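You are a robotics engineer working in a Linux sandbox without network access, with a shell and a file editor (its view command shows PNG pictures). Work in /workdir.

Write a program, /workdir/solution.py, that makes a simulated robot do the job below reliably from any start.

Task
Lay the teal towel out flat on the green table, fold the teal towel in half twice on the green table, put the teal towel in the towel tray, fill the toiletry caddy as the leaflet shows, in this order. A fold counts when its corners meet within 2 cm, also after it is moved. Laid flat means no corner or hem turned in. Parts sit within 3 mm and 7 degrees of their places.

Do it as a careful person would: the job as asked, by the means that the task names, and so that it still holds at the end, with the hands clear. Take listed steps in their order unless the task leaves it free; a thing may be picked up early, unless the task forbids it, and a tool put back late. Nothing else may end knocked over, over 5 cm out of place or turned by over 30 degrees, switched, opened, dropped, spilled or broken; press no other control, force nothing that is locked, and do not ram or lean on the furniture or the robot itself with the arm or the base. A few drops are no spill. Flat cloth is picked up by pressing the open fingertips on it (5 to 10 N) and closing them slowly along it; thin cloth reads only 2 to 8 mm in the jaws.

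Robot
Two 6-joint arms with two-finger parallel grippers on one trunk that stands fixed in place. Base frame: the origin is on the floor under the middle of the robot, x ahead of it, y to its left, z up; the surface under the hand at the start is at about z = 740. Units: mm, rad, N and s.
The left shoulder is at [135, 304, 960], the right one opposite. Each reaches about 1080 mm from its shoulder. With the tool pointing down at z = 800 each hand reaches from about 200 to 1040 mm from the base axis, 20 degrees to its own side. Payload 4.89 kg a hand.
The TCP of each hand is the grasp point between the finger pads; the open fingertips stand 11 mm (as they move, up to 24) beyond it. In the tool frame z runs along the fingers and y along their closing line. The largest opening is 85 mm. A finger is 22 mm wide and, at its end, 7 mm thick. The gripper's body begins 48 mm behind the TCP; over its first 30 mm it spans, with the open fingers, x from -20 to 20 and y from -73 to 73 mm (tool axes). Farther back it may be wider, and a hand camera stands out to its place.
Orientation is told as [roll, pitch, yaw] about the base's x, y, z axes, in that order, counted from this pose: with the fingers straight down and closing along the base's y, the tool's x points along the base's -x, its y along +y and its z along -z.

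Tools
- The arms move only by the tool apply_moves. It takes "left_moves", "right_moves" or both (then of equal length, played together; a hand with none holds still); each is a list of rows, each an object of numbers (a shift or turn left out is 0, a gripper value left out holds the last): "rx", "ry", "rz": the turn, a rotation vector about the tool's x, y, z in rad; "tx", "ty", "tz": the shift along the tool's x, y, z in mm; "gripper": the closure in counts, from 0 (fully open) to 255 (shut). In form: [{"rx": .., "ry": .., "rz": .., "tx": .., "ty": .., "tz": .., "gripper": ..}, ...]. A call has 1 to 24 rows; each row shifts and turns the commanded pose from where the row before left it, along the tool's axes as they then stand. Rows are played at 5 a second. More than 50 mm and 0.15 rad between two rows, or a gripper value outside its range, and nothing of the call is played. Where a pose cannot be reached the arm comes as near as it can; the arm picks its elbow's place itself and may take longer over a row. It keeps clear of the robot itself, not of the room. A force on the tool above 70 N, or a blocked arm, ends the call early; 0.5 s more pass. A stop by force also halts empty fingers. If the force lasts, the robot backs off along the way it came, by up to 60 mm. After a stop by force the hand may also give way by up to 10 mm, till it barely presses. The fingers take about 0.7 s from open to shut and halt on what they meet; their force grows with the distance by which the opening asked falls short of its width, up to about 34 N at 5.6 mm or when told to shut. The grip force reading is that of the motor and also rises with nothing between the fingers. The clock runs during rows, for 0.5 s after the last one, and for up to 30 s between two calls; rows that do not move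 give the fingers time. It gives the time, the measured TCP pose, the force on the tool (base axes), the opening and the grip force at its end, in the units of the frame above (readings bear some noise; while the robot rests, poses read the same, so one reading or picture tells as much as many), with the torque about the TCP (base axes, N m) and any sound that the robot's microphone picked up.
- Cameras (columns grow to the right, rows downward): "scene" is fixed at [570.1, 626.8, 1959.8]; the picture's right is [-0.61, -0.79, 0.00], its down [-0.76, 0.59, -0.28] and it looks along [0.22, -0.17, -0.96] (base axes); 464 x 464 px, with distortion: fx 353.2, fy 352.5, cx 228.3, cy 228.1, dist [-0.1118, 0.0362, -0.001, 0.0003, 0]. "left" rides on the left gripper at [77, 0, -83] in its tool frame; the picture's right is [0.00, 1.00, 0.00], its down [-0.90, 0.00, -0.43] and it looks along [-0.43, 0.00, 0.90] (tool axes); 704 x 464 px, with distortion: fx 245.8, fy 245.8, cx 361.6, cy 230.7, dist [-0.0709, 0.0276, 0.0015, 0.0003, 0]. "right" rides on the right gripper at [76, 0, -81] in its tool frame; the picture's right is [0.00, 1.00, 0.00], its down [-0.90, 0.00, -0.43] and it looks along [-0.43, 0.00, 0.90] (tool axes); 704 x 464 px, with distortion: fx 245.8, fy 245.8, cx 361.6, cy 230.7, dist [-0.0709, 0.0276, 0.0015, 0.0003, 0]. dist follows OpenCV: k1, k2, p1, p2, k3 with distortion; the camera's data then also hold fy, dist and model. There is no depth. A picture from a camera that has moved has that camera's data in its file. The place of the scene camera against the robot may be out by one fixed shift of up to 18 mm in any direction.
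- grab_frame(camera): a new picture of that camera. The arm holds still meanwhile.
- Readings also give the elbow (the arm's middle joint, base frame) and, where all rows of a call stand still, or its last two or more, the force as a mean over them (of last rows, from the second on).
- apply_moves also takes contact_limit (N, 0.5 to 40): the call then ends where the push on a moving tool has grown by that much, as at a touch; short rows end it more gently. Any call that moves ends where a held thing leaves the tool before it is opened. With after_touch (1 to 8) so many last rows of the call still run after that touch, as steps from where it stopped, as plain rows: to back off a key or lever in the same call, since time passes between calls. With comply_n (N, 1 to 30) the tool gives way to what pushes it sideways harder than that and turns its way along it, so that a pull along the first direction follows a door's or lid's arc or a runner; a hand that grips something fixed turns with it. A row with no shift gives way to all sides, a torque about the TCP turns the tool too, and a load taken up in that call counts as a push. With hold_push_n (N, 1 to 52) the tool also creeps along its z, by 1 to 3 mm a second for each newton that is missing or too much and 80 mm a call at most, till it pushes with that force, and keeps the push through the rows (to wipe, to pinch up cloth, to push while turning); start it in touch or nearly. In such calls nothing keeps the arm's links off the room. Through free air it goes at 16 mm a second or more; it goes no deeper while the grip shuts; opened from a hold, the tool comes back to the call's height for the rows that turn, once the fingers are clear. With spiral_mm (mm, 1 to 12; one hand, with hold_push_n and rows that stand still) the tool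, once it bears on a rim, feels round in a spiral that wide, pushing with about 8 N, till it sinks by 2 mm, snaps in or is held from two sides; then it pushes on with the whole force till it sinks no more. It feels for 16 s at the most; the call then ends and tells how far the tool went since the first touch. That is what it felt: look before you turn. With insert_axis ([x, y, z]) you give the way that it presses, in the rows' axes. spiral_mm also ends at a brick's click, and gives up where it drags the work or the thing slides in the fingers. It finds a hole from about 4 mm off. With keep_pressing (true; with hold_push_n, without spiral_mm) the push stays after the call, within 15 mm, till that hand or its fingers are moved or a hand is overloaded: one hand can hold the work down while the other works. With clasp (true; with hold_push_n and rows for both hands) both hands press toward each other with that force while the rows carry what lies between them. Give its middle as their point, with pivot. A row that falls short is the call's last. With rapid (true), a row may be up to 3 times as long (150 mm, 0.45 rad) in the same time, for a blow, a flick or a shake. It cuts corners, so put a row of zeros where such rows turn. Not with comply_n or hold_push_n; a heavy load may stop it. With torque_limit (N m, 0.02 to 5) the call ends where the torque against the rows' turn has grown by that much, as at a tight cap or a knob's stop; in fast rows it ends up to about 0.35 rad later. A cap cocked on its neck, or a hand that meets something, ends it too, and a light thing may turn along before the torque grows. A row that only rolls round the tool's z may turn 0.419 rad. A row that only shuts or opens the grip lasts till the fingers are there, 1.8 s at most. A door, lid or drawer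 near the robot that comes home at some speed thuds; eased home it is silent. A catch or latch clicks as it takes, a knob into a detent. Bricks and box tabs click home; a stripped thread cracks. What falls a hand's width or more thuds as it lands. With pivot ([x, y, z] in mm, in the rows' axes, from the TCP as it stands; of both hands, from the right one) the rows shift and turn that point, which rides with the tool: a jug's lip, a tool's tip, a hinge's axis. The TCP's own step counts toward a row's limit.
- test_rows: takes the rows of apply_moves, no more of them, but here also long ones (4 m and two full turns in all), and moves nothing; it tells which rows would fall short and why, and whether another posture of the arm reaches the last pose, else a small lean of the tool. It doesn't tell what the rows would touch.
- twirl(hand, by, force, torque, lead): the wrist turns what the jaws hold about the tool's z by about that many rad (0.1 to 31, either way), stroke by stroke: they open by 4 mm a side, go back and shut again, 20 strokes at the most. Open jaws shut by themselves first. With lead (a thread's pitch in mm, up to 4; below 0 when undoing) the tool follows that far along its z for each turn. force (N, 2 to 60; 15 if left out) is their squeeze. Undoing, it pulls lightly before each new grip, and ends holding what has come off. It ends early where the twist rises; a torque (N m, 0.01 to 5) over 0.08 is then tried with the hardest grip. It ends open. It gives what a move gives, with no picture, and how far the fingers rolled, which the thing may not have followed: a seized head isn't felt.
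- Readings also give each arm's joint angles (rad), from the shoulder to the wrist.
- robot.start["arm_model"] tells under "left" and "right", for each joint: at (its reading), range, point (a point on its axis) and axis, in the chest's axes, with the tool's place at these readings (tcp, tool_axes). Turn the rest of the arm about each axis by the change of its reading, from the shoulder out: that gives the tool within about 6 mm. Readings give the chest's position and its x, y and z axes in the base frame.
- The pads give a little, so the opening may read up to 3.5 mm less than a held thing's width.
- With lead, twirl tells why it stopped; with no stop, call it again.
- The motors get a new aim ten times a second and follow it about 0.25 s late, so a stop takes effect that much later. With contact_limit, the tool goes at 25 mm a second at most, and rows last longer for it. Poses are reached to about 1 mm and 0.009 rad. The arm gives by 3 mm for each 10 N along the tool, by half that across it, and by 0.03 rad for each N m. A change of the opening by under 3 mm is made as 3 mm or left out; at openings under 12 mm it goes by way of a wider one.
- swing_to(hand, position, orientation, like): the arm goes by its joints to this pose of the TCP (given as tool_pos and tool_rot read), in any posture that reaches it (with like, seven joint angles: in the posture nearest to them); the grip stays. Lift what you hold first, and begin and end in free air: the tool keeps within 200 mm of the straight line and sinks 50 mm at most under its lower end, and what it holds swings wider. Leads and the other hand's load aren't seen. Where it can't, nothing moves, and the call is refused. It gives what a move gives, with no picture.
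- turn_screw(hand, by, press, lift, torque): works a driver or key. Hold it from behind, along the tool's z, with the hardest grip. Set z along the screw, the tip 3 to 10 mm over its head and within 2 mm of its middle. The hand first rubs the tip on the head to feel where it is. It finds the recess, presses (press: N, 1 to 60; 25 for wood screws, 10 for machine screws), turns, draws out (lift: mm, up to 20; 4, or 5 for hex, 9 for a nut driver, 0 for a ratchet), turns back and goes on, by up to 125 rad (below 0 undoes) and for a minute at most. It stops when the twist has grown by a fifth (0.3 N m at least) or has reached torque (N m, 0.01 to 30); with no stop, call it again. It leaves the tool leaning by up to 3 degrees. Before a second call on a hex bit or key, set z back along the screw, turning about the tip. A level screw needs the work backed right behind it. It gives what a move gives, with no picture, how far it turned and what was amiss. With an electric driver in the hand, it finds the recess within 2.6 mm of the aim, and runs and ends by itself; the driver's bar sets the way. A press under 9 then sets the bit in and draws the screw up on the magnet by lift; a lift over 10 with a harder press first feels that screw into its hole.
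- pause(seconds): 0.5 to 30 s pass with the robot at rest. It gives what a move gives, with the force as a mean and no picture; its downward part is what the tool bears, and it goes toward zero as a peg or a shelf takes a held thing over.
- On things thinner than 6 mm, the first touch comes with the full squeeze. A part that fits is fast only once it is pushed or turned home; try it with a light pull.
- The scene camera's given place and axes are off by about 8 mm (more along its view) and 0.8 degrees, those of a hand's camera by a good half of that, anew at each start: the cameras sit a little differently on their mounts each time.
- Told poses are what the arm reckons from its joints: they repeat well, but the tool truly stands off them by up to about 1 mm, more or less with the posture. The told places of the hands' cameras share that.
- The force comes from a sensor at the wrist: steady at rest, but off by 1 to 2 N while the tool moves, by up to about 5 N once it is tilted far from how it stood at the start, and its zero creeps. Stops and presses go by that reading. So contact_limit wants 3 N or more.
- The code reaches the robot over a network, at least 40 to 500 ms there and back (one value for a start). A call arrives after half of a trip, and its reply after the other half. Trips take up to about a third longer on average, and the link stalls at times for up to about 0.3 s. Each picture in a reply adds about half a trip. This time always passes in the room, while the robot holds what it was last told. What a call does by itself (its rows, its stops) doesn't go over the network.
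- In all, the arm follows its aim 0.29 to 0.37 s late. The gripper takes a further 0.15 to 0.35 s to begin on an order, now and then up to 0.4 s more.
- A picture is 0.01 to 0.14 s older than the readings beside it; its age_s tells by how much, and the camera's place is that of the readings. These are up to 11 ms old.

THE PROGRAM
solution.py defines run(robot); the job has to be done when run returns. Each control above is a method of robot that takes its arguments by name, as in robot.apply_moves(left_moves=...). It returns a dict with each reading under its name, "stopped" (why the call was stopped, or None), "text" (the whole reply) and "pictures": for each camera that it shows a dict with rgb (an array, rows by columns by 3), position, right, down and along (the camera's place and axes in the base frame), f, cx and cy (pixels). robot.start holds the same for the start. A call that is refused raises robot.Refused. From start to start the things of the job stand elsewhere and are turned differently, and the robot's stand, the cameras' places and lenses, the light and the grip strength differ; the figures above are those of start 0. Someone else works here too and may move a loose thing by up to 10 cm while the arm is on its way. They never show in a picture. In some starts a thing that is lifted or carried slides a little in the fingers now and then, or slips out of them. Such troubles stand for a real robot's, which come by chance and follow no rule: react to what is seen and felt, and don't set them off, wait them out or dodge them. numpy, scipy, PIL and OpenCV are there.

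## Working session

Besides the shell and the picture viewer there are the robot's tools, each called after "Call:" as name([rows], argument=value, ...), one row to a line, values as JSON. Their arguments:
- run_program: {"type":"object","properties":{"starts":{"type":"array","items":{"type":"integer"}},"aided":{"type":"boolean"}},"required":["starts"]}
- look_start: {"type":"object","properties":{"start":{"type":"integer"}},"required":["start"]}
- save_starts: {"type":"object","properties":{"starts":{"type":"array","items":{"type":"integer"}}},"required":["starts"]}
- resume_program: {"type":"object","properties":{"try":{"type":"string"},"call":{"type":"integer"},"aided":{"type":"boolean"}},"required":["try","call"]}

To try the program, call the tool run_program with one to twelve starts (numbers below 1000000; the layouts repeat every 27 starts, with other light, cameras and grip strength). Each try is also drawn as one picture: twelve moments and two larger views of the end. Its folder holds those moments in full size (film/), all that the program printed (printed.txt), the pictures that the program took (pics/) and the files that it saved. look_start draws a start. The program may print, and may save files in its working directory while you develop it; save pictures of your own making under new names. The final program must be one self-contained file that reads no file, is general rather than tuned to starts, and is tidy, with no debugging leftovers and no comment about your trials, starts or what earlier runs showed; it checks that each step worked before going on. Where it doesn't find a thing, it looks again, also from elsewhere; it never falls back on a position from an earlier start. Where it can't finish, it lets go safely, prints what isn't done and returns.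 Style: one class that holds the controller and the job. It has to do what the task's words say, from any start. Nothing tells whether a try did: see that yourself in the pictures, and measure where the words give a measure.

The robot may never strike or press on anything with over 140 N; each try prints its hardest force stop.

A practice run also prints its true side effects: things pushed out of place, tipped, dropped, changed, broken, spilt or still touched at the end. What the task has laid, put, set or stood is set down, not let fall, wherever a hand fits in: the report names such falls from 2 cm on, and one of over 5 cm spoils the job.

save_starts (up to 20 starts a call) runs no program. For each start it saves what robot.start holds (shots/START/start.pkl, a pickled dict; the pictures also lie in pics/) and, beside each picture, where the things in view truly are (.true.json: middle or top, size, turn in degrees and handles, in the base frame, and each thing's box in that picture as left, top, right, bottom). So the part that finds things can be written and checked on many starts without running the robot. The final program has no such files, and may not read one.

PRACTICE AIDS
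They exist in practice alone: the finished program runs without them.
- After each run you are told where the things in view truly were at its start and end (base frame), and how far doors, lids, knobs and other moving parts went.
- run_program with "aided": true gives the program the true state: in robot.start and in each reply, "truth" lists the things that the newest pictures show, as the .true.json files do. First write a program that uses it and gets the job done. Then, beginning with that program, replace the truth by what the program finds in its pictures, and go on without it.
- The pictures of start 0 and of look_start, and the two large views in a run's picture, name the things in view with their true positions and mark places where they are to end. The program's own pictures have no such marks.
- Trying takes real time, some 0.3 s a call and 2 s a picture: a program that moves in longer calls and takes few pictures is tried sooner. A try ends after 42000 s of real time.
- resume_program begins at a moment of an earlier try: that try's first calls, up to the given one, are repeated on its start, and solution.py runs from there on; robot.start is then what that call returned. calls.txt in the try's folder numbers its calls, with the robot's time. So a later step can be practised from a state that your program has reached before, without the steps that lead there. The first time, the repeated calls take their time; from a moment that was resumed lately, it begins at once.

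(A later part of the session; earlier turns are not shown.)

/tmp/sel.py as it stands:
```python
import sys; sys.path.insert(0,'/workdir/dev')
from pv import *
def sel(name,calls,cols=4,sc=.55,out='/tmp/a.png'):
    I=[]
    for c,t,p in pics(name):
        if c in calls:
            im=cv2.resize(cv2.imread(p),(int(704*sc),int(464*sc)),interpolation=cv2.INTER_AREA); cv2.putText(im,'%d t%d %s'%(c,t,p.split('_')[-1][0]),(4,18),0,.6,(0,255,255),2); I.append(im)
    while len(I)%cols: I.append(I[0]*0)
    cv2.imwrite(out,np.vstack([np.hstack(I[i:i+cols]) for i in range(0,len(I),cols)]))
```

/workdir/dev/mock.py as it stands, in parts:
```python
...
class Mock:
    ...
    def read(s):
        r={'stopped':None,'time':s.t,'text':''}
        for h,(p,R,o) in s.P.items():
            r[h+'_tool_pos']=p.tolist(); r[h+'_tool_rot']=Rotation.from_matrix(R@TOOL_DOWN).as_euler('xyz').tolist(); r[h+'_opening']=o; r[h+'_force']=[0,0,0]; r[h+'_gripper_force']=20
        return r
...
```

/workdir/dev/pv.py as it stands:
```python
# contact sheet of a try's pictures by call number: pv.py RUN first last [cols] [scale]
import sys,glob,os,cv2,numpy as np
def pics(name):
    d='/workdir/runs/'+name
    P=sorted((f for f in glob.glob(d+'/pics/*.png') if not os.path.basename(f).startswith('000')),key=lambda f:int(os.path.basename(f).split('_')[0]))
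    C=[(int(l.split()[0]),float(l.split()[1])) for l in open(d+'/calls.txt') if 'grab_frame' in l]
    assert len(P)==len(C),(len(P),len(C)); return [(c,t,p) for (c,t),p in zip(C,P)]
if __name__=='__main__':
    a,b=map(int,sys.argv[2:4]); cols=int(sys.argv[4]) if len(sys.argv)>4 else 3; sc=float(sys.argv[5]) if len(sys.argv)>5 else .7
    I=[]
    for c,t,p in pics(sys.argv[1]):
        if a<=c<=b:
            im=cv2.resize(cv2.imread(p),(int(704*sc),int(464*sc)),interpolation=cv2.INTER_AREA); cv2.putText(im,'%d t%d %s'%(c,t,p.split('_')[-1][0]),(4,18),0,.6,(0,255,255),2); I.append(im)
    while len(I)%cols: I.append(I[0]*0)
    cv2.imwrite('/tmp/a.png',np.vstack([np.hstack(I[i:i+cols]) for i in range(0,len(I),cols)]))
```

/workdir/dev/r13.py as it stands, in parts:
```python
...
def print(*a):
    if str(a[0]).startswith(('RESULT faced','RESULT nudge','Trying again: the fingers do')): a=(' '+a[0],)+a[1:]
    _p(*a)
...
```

Call:
run_program(starts=[28,29,30,31,33,34,36,38], aided=true)

```text
start 28: the program ran to its end; ended at 943 s after 429 calls; force stops 0; side effects: none; picture: runs/063_start28/film.png
truly, at the start (base frame, mm): teal towel middle [851.0, 278.0, 765.0], its own corners [[964.0, 280.0, 743.0], [827.0, 225.0, 742.0], [810.0, 155.0, 750.0], [864.0, 405.0, 777.0]], 26% lying open; green table top [993.0, 138.0, 740.0], turned -135.0 degrees; towel tray inside top [1042.0, 469.0, 746.0], turned -111.0 degrees; toiletry caddy middle [656.0, -51.0, 759.0], turned -134.0 degrees; shampoo bottle middle [670.0, 107.0, 787.0], turned -135.0 degrees; conditioner bottle middle [558.0, -5.0, 787.0], turned -135.0 degrees; shower gel bottle middle [600.0, 67.0, 787.0], turned 122.0 degrees; body lotion bottle middle [506.0, 14.0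, 787.0], turned 58.0 degrees; soap dish middle [620.0, 156.0, 759.0], turned -135.0 degrees; lavender soap middle [571.0, 206.0, 758.0], turned -135.0 degrees; cotton bud pot middle [554.0, 105.0, 774.0], turned 158.0 degrees; pot lid middle [515.0, 150.0, 757.0], turned -135.0 degrees; lip balm tin middle [453.0, 126.0, 760.0], turned 142.0 degrees; toiletries board middle [615.0, 50.0, 744.0], turned -135.0 degrees
truly, at the end (base frame, mm): teal towel middle [854.0, 281.0, 764.0], its own corners [[964.0, 280.0, 743.0], [828.0, 225.0, 743.0], [854.0, 169.0, 743.0], [864.0, 405.0, 777.0]], 26% lying open; green table top [993.0, 138.0, 740.0], turned -135.0 degrees; towel tray inside top [1042.0, 469.0, 746.0], turned -111.0 degrees; toiletry caddy middle [656.0, -51.0, 759.0], turned -134.0 degrees; shampoo bottle middle [731.0, -23.0, 797.0], turned -134.0 degrees; conditioner bottle middle [698.0, -58.0, 797.0], turned -136.0 degrees; shower gel bottle middle [664.0, -93.0, 797.0], turned -134.0 degrees; body lotion bottle middle [630.0, -127.0, 797.0], turned -133.0 degrees; soap dish middle [620.0, 156.0, 759.0], turned -135.0 degrees; lavender soap middle [571.0, 206.0, 758.0], turned -135.0 degrees; cotton bud pot middle [554.0, 105.0, 774.0], turned 158.0 degrees; pot lid middle [515.0, 150.0, 757.0], turned -135.0 degrees; lip balm tin middle [453.0, 126.0, 760.0], turned 142.0 degrees
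RESULT aside #95 shower gel (-100,230)
RESULT up #74 shamp room -7 o56 roll 0.0 z24/24 at (-285,224) made room
RESULT up #109 shamp room -0 o41 roll -0.2 z24/24 at (-285,225) ok
RESULT aside #214 body lotion (-20,280)
RESULT up #193 condi room -9 o56 roll 0.0 z24/24 at (-382,166) made room
RESULT up #228 condi room 2 o56 roll 0.0 z24/24 at (-381,165) ok
RESULT up #313 showe room 2 o56 roll 0.0 z15/15 at (-142,229) ok
RESULT up #390 body  room 2 o41 roll -0.2 z15/15 at (14,345) ok

start 29: the program ran to its end; ended at 777 s after 392 calls; force stops 0; side effects: none; picture: runs/063_start29/film.png
truly, at the start (base frame, mm): teal towel middle [887.0, 242.0, 764.0], its own corners [[1000.0, 244.0, 743.0], [863.0, 189.0, 742.0], [845.0, 120.0, 749.0], [907.0, 394.0, 746.0]], 26% lying open; green table top [1029.0, 103.0, 740.0], turned -135.0 degrees; towel tray inside top [1074.0, 487.0, 746.0], turned -141.0 degrees; toiletry caddy middle [668.0, -135.0, 759.0], turned 63.0 degrees; shampoo bottle middle [705.0, 71.0, 787.0], turned -135.0 degrees; conditioner bottle middle [749.0, 25.0, 787.0], turned -22.0 degrees; shower gel bottle middle [649.0, 16.0, 787.0], turned -135.0 degrees; body lotion bottle middle [561.0, 10.0, 787.0], turned 180.0 degrees; soap dish middle [655.0, 121.0, 759.0], turned -135.0 degrees; lavender soap middle [606.0, 170.0, 758.0], turned -135.0 degrees; cotton bud pot middle [600.0, 65.0, 774.0], turned -135.0 degrees; pot lid middle [537.0, 123.0, 757.0], turned -161.0 degrees; lip balm tin middle [470.0, 59.0, 760.0], turned 90.0 degrees; toiletries board middle [651.0, 14.0, 744.0], turned -135.0 degrees
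truly, at the end (base frame, mm): teal towel middle [887.0, 243.0, 764.0], its own corners [[1000.0, 244.0, 743.0], [863.0, 189.0, 742.0], [844.0, 120.0, 747.0], [907.0, 394.0, 746.0]], 26% lying open; green table top [1029.0, 103.0, 740.0], turned -135.0 degrees; towel tray inside top [1074.0, 487.0, 746.0], turned -141.0 degrees; toiletry caddy middle [668.0, -135.0, 759.0], turned 63.0 degrees; shampoo bottle middle [605.0, -182.0, 797.0], turned 68.0 degrees; conditioner bottle middle [626.0, -140.0, 797.0], turned 61.0 degrees; shower gel bottle middle [649.0, -97.0, 797.0], turned 61.0 degrees; body lotion bottle middle [670.0, -54.0, 797.0], turned 73.0 degrees; soap dish middle [656.0, 121.0, 759.0], turned -135.0 degrees; lavender soap middle [606.0, 170.0, 758.0], turned -135.0 degrees; cotton bud pot middle [600.0, 65.0, 774.0], turned -135.0 degrees; pot lid middle [537.0, 123.0, 757.0], turned -161.0 degrees; lip balm tin middle [470.0, 59.0, 760.0], turned 90.0 degrees
RESULT aside #93 conditioner (-80,230)
RESULT up #72 shamp room -9 o41 roll 0.2 z23/24 at (-216,236) made room
RESULT up #106 shamp room 2 o56 roll 0.0 z23/24 at (-216,236) ok
RESULT up #200 condi room 2 o56 roll 0.0 z14/15 at (-120,243) ok
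RESULT aside #304 body lotion (-100,230)
RESULT up #284 showe room -3 o56 roll 0.0 z23/24 at (-362,202) made room
RESULT up #318 showe room 2 o56 roll 0.0 z23/24 at (-363,201) ok

start 30: the program ran to its end; ended at 921 s after 452 calls; force stops 0; side effects: none; picture: runs/063_start30/film.png
truly, at the start (base frame, mm): teal towel middle [887.0, 243.0, 764.0], its own corners [[1000.0, 244.0, 743.0], [863.0, 190.0, 742.0], [845.0, 120.0, 749.0], [907.0, 394.0, 746.0]], 26% lying open; green table top [1029.0, 103.0, 740.0], turned -135.0 degrees; towel tray inside top [1122.0, 451.0, 746.0], turned -159.0 degrees; toiletry caddy middle [708.0, -74.0, 759.0], turned -137.0 degrees; shampoo bottle middle [692.0, 60.0, 787.0], turned -137.0 degrees; conditioner bottle middle [576.0, -24.0, 787.0], turned -43.0 degrees; shower gel bottle middle [655.0, 14.0, 787.0], turned -96.0 degrees; body lotion bottle middle [528.0, 5.0, 787.0], turned -137.0 degrees; soap dish middle [645.0, 112.0, 759.0], turned -137.0 degrees; lavender soap middle [597.0, 163.0, 758.0], turned -137.0 degrees; cotton bud pot middle [587.0, 58.0, 774.0], turned -137.0 degrees; pot lid middle [539.0, 110.0, 757.0], turned -137.0 degrees; lip balm tin middle [504.0, 57.0, 760.0], turned -47.0 degrees; toiletries board middle [635.0, 5.0, 744.0], turned -137.0 degrees
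truly, at the end (base frame, mm): teal towel middle [908.0, 251.0, 764.0], its own corners [[1018.0, 256.0, 743.0], [891.0, 192.0, 743.0], [877.0, 138.0, 745.0], [905.0, 396.0, 746.0]], 26% lying open; green table top [1029.0, 103.0, 740.0], turned -135.0 degrees; towel tray inside top [1122.0, 451.0, 746.0], turned -159.0 degrees; toiletry caddy middle [708.0, -74.0, 759.0], turned -137.0 degrees; shampoo bottle middle [785.0, -51.0, 797.0], turned -139.0 degrees; conditioner bottle middle [751.0, -84.0, 797.0], turned -137.0 degrees; shower gel bottle middle [715.0, -117.0, 797.0], turned -140.0 degrees; body lotion bottle middle [679.0, -149.0, 797.0], turned -138.0 degrees; soap dish middle [645.0, 112.0, 759.0], turned -137.0 degrees; lavender soap middle [597.0, 163.0, 758.0], turned -137.0 degrees; cotton bud pot middle [801.0, 147.0, 765.0], turned -137.0 degrees; pot lid middle [539.0, 110.0, 757.0], turned -137.0 degrees; lip balm tin middle [504.0, 57.0, 760.0], turned -47.0 degrees
RESULT up #75 shamp room 2 o56 roll 0.0 z15/15 at (-142,197) ok
RESULT aside #181 cotton bud pot (-140,230)
RESULT up #161 condi room -8 o56 roll 0.0 z24/24 at (-372,182) made room
RESULT aside #215 shower gel (-20,230)
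RESULT up #194 condi room -6 o56 roll 0.0 z24/24 at (-372,182) made room
RESULT up #229 condi room 2 o56 roll 0.0 z24/24 at (-372,182) ok
RESULT up #306 showe room 2 o56 roll -0.0 z15/15 at (-43,155) ok
RESULT up #379 showe room 2 o56 roll -0.0 z15/15 at (-133,69) ok

start 31: the program ran to its end; ended at 1292 s after 527 calls; force stops 0; side effects: none; picture: runs/063_start31/film.png
truly, at the start (base frame, mm): teal towel middle [816.0, 455.0, 764.0], its own corners [[929.0, 456.0, 743.0], [792.0, 402.0, 742.0], [774.0, 332.0, 749.0], [836.0, 606.0, 746.0]], 26% lying open; green table top [958.0, 315.0, 740.0], turned -135.0 degrees; towel tray inside top [1087.0, 659.0, 746.0], turned -109.0 degrees; toiletry caddy middle [656.0, 150.0, 759.0], turned -135.0 degrees; shampoo bottle middle [634.0, 284.0, 787.0], turned -135.0 degrees; conditioner bottle middle [517.0, 190.0, 787.0], turned 6.0 degrees; shower gel bottle middle [572.0, 245.0, 787.0], turned 152.0 degrees; body lotion bottle middle [473.0, 221.0, 787.0], turned -135.0 degrees; soap dish middle [585.0, 333.0, 759.0], turned -135.0 degrees; lavender soap middle [535.0, 383.0, 758.0], turned -135.0 degrees; cotton bud pot middle [529.0, 277.0, 774.0], turned -135.0 degrees; pot lid middle [473.0, 320.0, 757.0], turned -89.0 degrees; lip balm tin middle [397.0, 259.0, 760.0], turned 82.0 degrees; toiletries board middle [580.0, 226.0, 744.0], turned -135.0 degrees
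truly, at the end (base frame, mm): teal towel middle [816.0, 458.0, 763.0], its own corners [[930.0, 457.0, 743.0], [793.0, 406.0, 743.0], [791.0, 337.0, 743.0], [836.0, 606.0, 746.0]], 27% lying open; green table top [958.0, 315.0, 740.0], turned -135.0 degrees; towel tray inside top [1087.0, 659.0, 746.0], turned -109.0 degrees; toiletry caddy middle [655.0, 145.0, 759.0], turned -134.0 degrees; shampoo bottle middle [730.0, 172.0, 797.0], turned -133.0 degrees; conditioner bottle middle [697.0, 138.0, 797.0], turned -135.0 degrees; shower gel bottle middle [663.0, 103.0, 797.0], turned -135.0 degrees; body lotion bottle middle [630.0, 69.0, 797.0], turned -134.0 degrees; soap dish middle [585.0, 333.0, 759.0], turned -135.0 degrees; lavender soap middle [535.0, 382.0, 758.0], turned -135.0 degrees; cotton bud pot middle [877.0, 367.0, 760.0], turned -140.0 degrees; pot lid middle [473.0, 320.0, 757.0], turned -89.0 degrees; lip balm tin middle [397.0, 259.0, 760.0], turned 82.0 degrees
RESULT aside #92 shower gel (-100,230)
RESULT up #72 shamp room -10 o41 roll 0.2 z23/24 at (-293,228) made room
RESULT up #105 shamp room 2 o48 roll -0.0 z23/24 at (-293,228) ok
RESULT up #188 condi room -2 o56 roll 0.0 z23/24 at (-354,181) MISS
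RESULT aside #231 body lotion (-20,280)
RESULT up #211 condi room 2 o56 roll 0.0 z23/24 at (-352,181) made room
RESULT up #245 condi room 2 o56 roll 0.0 z23/24 at (-352,181) MISS
RESULT up #269 condi room -3 o56 roll 0.0 z23/24 at (-353,181) MISS
RESULT aside #322 cotton bud pot (-20,280)
RESULT up #302 condi room -1 o56 roll -0.0 z23/24 at (-355,181) MISS
RESULT up #341 condi room 2 o56 roll 0.0 z23/24 at (-356,171) ok
RESULT up #427 showe room -5 o41 roll 0.2 z14/15 at (-199,258) ok
RESULT up #483 body  room 2 o56 roll -0.0 z14/15 at (-73,324) ok

start 33: the program ran to its end; ended at 888 s after 379 calls; force stops 0; side effects: none; picture: runs/063_start33/film.png
truly, at the start (base frame, mm): teal towel middle [887.0, 243.0, 764.0], its own corners [[1000.0, 244.0, 743.0], [863.0, 190.0, 742.0], [845.0, 120.0, 749.0], [907.0, 394.0, 746.0]], 26% lying open; green table top [1029.0, 103.0, 740.0], turned -135.0 degrees; towel tray inside top [1107.0, 447.0, 746.0], turned -144.0 degrees; toiletry caddy middle [727.0, -62.0, 759.0], turned -135.0 degrees; shampoo bottle middle [694.0, 84.0, 787.0], turned -37.0 degrees; conditioner bottle middle [625.0, -30.0, 787.0], turned 155.0 degrees; shower gel bottle middle [649.0, 16.0, 787.0], turned -135.0 degrees; body lotion bottle middle [537.0, 1.0, 787.0], turned -6.0 degrees; soap dish middle [655.0, 121.0, 759.0], turned -135.0 degrees; lavender soap middle [606.0, 171.0, 758.0], turned -135.0 degrees; cotton bud pot middle [600.0, 65.0, 774.0], turned -135.0 degrees; pot lid middle [550.0, 115.0, 757.0], turned -135.0 degrees; lip balm tin middle [482.0, 37.0, 760.0], turned -28.0 degrees; toiletries board middle [651.0, 14.0, 744.0], turned -135.0 degrees
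truly, at the end (base frame, mm): teal towel middle [890.0, 246.0, 763.0], its own corners [[1000.0, 244.0, 743.0], [864.0, 190.0, 743.0], [891.0, 135.0, 743.0], [907.0, 394.0, 746.0]], 27% lying open; green table top [1029.0, 103.0, 740.0], turned -135.0 degrees; towel tray inside top [1107.0, 447.0, 746.0], turned -144.0 degrees; toiletry caddy middle [727.0, -62.0, 759.0], turned -135.0 degrees; shampoo bottle middle [802.0, -36.0, 797.0], turned -136.0 degrees; conditioner bottle middle [768.0, -69.0, 797.0], turned -134.0 degrees; shower gel bottle middle [735.0, -103.0, 797.0], turned -134.0 degrees; body lotion bottle middle [700.0, -138.0, 797.0], turned -134.0 degrees; soap dish middle [655.0, 121.0, 759.0], turned -135.0 degrees; lavender soap middle [606.0, 171.0, 758.0], turned -135.0 degrees; cotton bud pot middle [930.0, 113.0, 760.0], turned -134.0 degrees; pot lid middle [550.0, 115.0, 757.0], turned -135.0 degrees; lip balm tin middle [482.0, 37.0, 760.0], turned -28.0 degrees
RESULT up #74 shamp room 2 o56 roll -0.0 z14/19 at (-180,222) ok
RESULT aside #178 shower gel (-100,230)
RESULT up #156 condi room -5 o56 roll 0.0 z23/24 at (-344,194) made room
RESULT aside #211 cotton bud pot (-20,280)
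RESULT up #191 condi room 2 o56 roll 0.0 z23/24 at (-344,194) made room
RESULT up #224 condi room 2 o56 roll 0.0 z23/24 at (-344,195) ok
RESULT up #308 showe room 2 o56 roll -0.0 z14/15 at (-116,198) ok

start 34: the program ran to its end; ended at 813 s after 348 calls; force stops 0; side effects: none; picture: runs/063_start34/film.png
truly, at the start (base frame, mm): teal towel middle [816.0, 455.0, 764.0], its own corners [[929.0, 456.0, 743.0], [792.0, 402.0, 742.0], [774.0, 332.0, 749.0], [836.0, 606.0, 746.0]], 26% lying open; green table top [958.0, 315.0, 740.0], turned -135.0 degrees; towel tray inside top [1061.0, 731.0, 746.0], turned -135.0 degrees; toiletry caddy middle [651.0, 149.0, 759.0], turned -133.0 degrees; shampoo bottle middle [625.0, 282.0, 787.0], turned -133.0 degrees; conditioner bottle middle [494.0, 172.0, 787.0], turned -76.0 degrees; shower gel bottle middle [563.0, 243.0, 787.0], turned -153.0 degrees; body lotion bottle middle [466.0, 215.0, 787.0], turned -133.0 degrees; soap dish middle [574.0, 330.0, 759.0], turned -133.0 degrees; lavender soap middle [523.0, 378.0, 758.0], turned -133.0 degrees; cotton bud pot middle [520.0, 272.0, 774.0], turned -133.0 degrees; pot lid middle [455.0, 313.0, 757.0], turned -53.0 degrees; lip balm tin middle [415.0, 263.0, 760.0], turned -133.0 degrees; toiletries board middle [572.0, 223.0, 744.0], turned -133.0 degrees
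truly, at the end (base frame, mm): teal towel middle [816.0, 455.0, 764.0], its own corners [[929.0, 456.0, 743.0], [792.0, 402.0, 742.0], [776.0, 331.0, 747.0], [836.0, 606.0, 746.0]], 27% lying open; green table top [958.0, 315.0, 740.0], turned -135.0 degrees; towel tray inside top [1061.0, 731.0, 746.0], turned -135.0 degrees; toiletry caddy middle [651.0, 149.0, 759.0], turned -133.0 degrees; shampoo bottle middle [726.0, 178.0, 797.0], turned -133.0 degrees; conditioner bottle middle [693.0, 144.0, 797.0], turned -133.0 degrees; shower gel bottle middle [661.0, 109.0, 797.0], turned -133.0 degrees; body lotion bottle middle [628.0, 72.0, 797.0], turned -133.0 degrees; soap dish middle [574.0, 330.0, 759.0], turned -133.0 degrees; lavender soap middle [523.0, 378.0, 758.0], turned -133.0 degrees; cotton bud pot middle [520.0, 272.0, 774.0], turned -133.0 degrees; pot lid middle [455.0, 313.0, 757.0], turned -53.0 degrees; lip balm tin middle [415.0, 263.0, 760.0], turned -133.0 degrees
RESULT aside #94 shower gel (-140,230)
RESULT up #73 shamp room -8 o41 roll 0.2 z23/24 at (-340,222) made room
RESULT up #108 shamp room 2 o41 roll 0.0 z23/24 at (-340,222) ok
RESULT up #191 condi room 2 o41 roll 0.0 z23/24 at (-407,206) ok
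RESULT up #276 showe room 2 o48 roll 0.0 z14/15 at (-235,181) ok

start 36: the program ran to its end; ended at 1046 s after 521 calls; force stops 0; side effects: none; picture: runs/063_start36/film.png
truly, at the start (base frame, mm): teal towel middle [851.0, 349.0, 764.0], its own corners [[964.0, 350.0, 743.0], [827.0, 296.0, 742.0], [810.0, 226.0, 749.0], [872.0, 500.0, 746.0]], 26% lying open; green table top [993.0, 209.0, 740.0], turned -135.0 degrees; towel tray inside top [1063.0, 575.0, 746.0], turned -137.0 degrees; toiletry caddy middle [670.0, -3.0, 759.0], turned 135.0 degrees; shampoo bottle middle [670.0, 178.0, 787.0], turned -135.0 degrees; conditioner bottle middle [430.0, 167.0, 787.0], turned -70.0 degrees; shower gel bottle middle [614.0, 122.0, 787.0], turned -135.0 degrees; body lotion bottle middle [518.0, 103.0, 787.0], turned -35.0 degrees; soap dish middle [620.0, 227.0, 759.0], turned -135.0 degrees; lavender soap middle [571.0, 277.0, 758.0], turned -135.0 degrees; cotton bud pot middle [564.0, 171.0, 774.0], turned -135.0 degrees; pot lid middle [506.0, 235.0, 757.0], turned 156.0 degrees; lip balm tin middle [465.0, 124.0, 760.0], turned 33.0 degrees; toiletries board middle [615.0, 120.0, 744.0], turned -135.0 degrees
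truly, at the end (base frame, mm): teal towel middle [851.0, 349.0, 764.0], its own corners [[964.0, 350.0, 743.0], [827.0, 296.0, 742.0], [810.0, 226.0, 749.0], [872.0, 500.0, 746.0]], 26% lying open; green table top [993.0, 209.0, 740.0], turned -135.0 degrees; towel tray inside top [1063.0, 575.0, 746.0], turned -137.0 degrees; toiletry caddy middle [670.0, -3.0, 759.0], turned 135.0 degrees; shampoo bottle middle [697.0, -79.0, 797.0], turned 135.0 degrees; conditioner bottle middle [479.0, 156.0, 764.0], turned -103.0 degrees; shower gel bottle middle [628.0, -12.0, 797.0], turned 137.0 degrees; body lotion bottle middle [594.0, 22.0, 797.0], turned 133.0 degrees; soap dish middle [620.0, 227.0, 759.0], turned -135.0 degrees; lavender soap middle [571.0, 277.0, 758.0], turned -135.0 degrees; cotton bud pot middle [564.0, 171.0, 774.0], turned -135.0 degrees; pot lid middle [506.0, 235.0, 757.0], turned 156.0 degrees; lip balm tin middle [465.0, 124.0, 760.0], turned 33.0 degrees
RESULT up #74 shamp room 2 o56 roll 0.0 z23/24 at (-286,268) ok
RESULT up #161 condi room -12 o41 roll 0.2 z23/24 at (-417,96) made room
RESULT up #189 condi room -12 o41 roll 0.2 z23/24 at (-417,96) made room
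RESULT up #216 condi room -12 o41 roll 0.2 z23/24 at (-417,96) made room
RESULT up #246 condi room -12 o41 roll 0.2 z23/24 at (-418,95) made room
RESULT up #275 condi room -12 o41 roll 0.2 z23/24 at (-417,96) made room
RESULT up #304 condi room -12 o41 roll 0.2 z23/24 at (-417,96) made room
RESULT up #334 condi room -12 o41 roll 0.2 z23/24 at (-417,96) made room
RESULT up #360 condi room -12 o41 roll 0.2 z23/24 at (-417,96) made room
RESULT up #386 condi room -12 o41 roll 0.2 z23/24 at (-417,96) made room
FAILED conditioner attempts #401 [-417.   97.] [743.0, 785.0] 90
RESULT up #447 showe room 2 o56 roll 0.0 z23/24 at (-293,211) ok

start 38: the program ran to its end; ended at 1248 s after 550 calls; force stops 0; side effects: none; picture: runs/063_start38/film.png
truly, at the start (base frame, mm): teal towel middle [816.0, 455.0, 764.0], its own corners [[929.0, 456.0, 743.0], [792.0, 402.0, 742.0], [774.0, 332.0, 749.0], [836.0, 606.0, 746.0]], 26% lying open; green table top [958.0, 315.0, 740.0], turned -135.0 degrees; towel tray inside top [1066.0, 690.0, 746.0], turned -113.0 degrees; toiletry caddy middle [639.0, 138.0, 759.0], turned -140.0 degrees; shampoo bottle middle [618.0, 246.0, 787.0], turned 109.0 degrees; conditioner bottle middle [508.0, 172.0, 787.0], turned -140.0 degrees; shower gel bottle middle [569.0, 223.0, 787.0], turned -140.0 degrees; body lotion bottle middle [467.0, 261.0, 787.0], turned 103.0 degrees; soap dish middle [585.0, 327.0, 759.0], turned -140.0 degrees; lavender soap middle [523.0, 391.0, 758.0], turned -1.0 degrees; cotton bud pot middle [524.0, 277.0, 774.0], turned -140.0 degrees; pot lid middle [479.0, 331.0, 757.0], turned -140.0 degrees; lip balm tin middle [421.0, 295.0, 760.0], turned -13.0 degrees; toiletries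 board middle [570.0, 221.0, 744.0], turned -140.0 degrees
truly, at the end (base frame, mm): teal towel middle [816.0, 455.0, 764.0], its own corners [[929.0, 456.0, 743.0], [792.0, 402.0, 742.0], [780.0, 332.0, 748.0], [836.0, 606.0, 746.0]], 27% lying open; green table top [958.0, 315.0, 740.0], turned -135.0 degrees; towel tray inside top [1066.0, 690.0, 746.0], turned -113.0 degrees; toiletry caddy middle [639.0, 138.0, 759.0], turned -140.0 degrees; shampoo bottle middle [944.0, 104.0, 755.0], turned 172.0 degrees; conditioner bottle middle [680.0, 126.0, 797.0], turned -134.0 degrees; shower gel bottle middle [642.0, 95.0, 797.0], turned -141.0 degrees; body lotion bottle middle [742.0, 368.0, 818.0], turned 102.0 degrees; soap dish middle [585.0, 327.0, 759.0], turned -140.0 degrees; lavender soap middle [523.0, 391.0, 758.0], turned -1.0 degrees; cotton bud pot middle [741.0, 367.0, 765.0], turned -141.0 degrees; pot lid middle [479.0, 331.0, 757.0], turned -140.0 degrees; lip balm tin middle [421.0, 295.0, 760.0], turned -13.0 degrees
RESULT up #75 shamp room 2 o56 roll 0.0 z24/24 at (-251,223) ok
Trying again: the shampoo slipped from the fingers.
RESULT aside #110 shampoo False
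FAILED shampoo the shampoo was not found #199 [-161.  560.] [737.0, 773.0] 90
RESULT up #242 condi room 2 o56 roll 0.0 z24/24 at (-425,153) ok
RESULT aside #343 cotton bud pot (-120,230)
RESULT up #324 showe room -12 o41 roll 0.2 z24/24 at (-359,170) made room
RESULT aside #377 body lotion (-120,230)
RESULT up #356 showe room 2 o56 roll -0.0 z24/24 at (-359,170) made room
RESULT up #390 showe room 2 o56 roll 0.0 z24/24 at (-360,169) ok
FAILED body lotion the body lotion was not found #548 [-118.  231.] [780.0, 857.0] 0
```

```bash
cd /workdir && awk '/^#1[5-9][0-9] |^#2[01][0-9] /' runs/063_start36/log.txt | cut -c1-200; echo; awk '/^#(9[0-9]|1[01][0-9]|3[2-7][0-9]) /' runs/063_start38/log.txt | cut -c1-200; python3 - <<'E'
exec(open('/tmp/sel.py').read())
print([c for c,t,p in pics('063_start36') if 150<c<200],[c for c,t,p in pics('063_start38') if 100<c<200])
E
python3 dev/pv.py 063_start38 108 199 6 .4; cp /tmp/a.png /tmp/b.png; python3 dev/pv.py 063_start36 158 175 3 .8
```

```text
#153 t314   caddy True 0.96 [-0.   0.3 -0.   0. ]
#161 t333 inspect conditioner [469.8 158.4 768.3   2.9] lying (array([ -8.2,   2.4, -16.7]), -103.0, 90)
#167 t345 inspect lip balm tin [464.2 124.3 771.3   0. ]  (array([-0.8,  0.3, -0.7]), 33.0, 0)
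#172 t358   settle 3 [0.2 0.5 0.8]
#174 t359  take False check [-0.1  0.1] 0.79 at [ 0.4 -0.8 32.8] open 48.4 0.6
#181 t372   caddy True 0.95 [ 0.1 -0.2 -0.   0. ]
#189 t387 inspect conditioner [469.7 158.3 768.3   2.9] lying (array([ -8.3,   2.3, -16.7]), -103.0, 90)
#195 t399 inspect lip balm tin [464.1 124.2 771.3  -0. ]  (array([-0.9,  0.2, -0.7]), 33.0, 0)
#199 t410   settle 2 [ 0.2 -0.2 -0.2]
#201 t412  take False check [0.2 0.2] 0.83 at [ 0.5 -0.4 32.1] open 48.4 0.1
#208 t425   caddy True 0.95 [ 0.   0.2 -0.  -0. ]
#216 t440 inspect conditioner [469.9 158.5 768.3   2.9] lying (array([ -8.1,   2.5, -16.7]), -103.0, 90)

#91 t205   caddy True 1.00 [0.4 0.7 0.  0. ]
#100 t221 inspect shampoo [648.7 457.2 817.   -0.2]  (array([0.7, 0.2, 0. ]), 33.0, 0)
#100 t221   label err -1
#102 t225   settle 1 [ 0.2 -0.3 -0.4]
#105 t229  take True check [ 0.1 -0.3] 0.79 at [-0.8  0.5 13.2] open 22.1 18.2
#114 t252   caddy True 0.98 [-0.1 -0.1  0.  -0. ]
#324 t740 inspect shower gel [536.7 240.  769.    3. ] lying (array([  8.7,  -1. , -12. ]), -97.0, 90)
#330 t752 inspect cotton bud pot [524.2 276.5 799.    0. ]  (array([ 0.2, -0.5,  0. ]), -140.0, 0)
#334 t763   settle 2 [-0.2  0.   0.4]
#337 t768  take True check [-0.  -0.3] 0.83 at [-0.2  0.1  5.2] open 39.6 18.5
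#348 t793   caddy True 0.91 [0.3 0.2 0.  0. ]
#356 t808 inspect shower gel [536.2 240.1 769.    3. ] lying (array([  8.2,  -0.9, -12. ]), -97.0, 90)
#364 t822 inspect body lotion [467.5 260.8 826.    0.2]  (array([ 0.5, -0.2,  0. ]), 103.0, 0)
#368 t832   settle 3 [0.6 0.1 0. ]
#371 t837  take True check [-0.3  0.1] 0.67 at [-0.4 -0.2 12.4] open 21.4 18.7
[151, 153, 155, 157, 159, 161, 163, 165, 167, 173, 179, 181, 183, 185, 187, 189, 191, 193, 195] [103, 112, 114, 116, 118, 120, 122, 124, 126, 128, 130, 132, 134, 136, 138, 140, 142, 144, 146, 148, 150, 152, 154, 156, 158, 160, 162, 164, 166, 168, 170, 172, 174, 176, 178, 180, 182, 185, 187, 189, 191, 193, 195, 197, 199]
```

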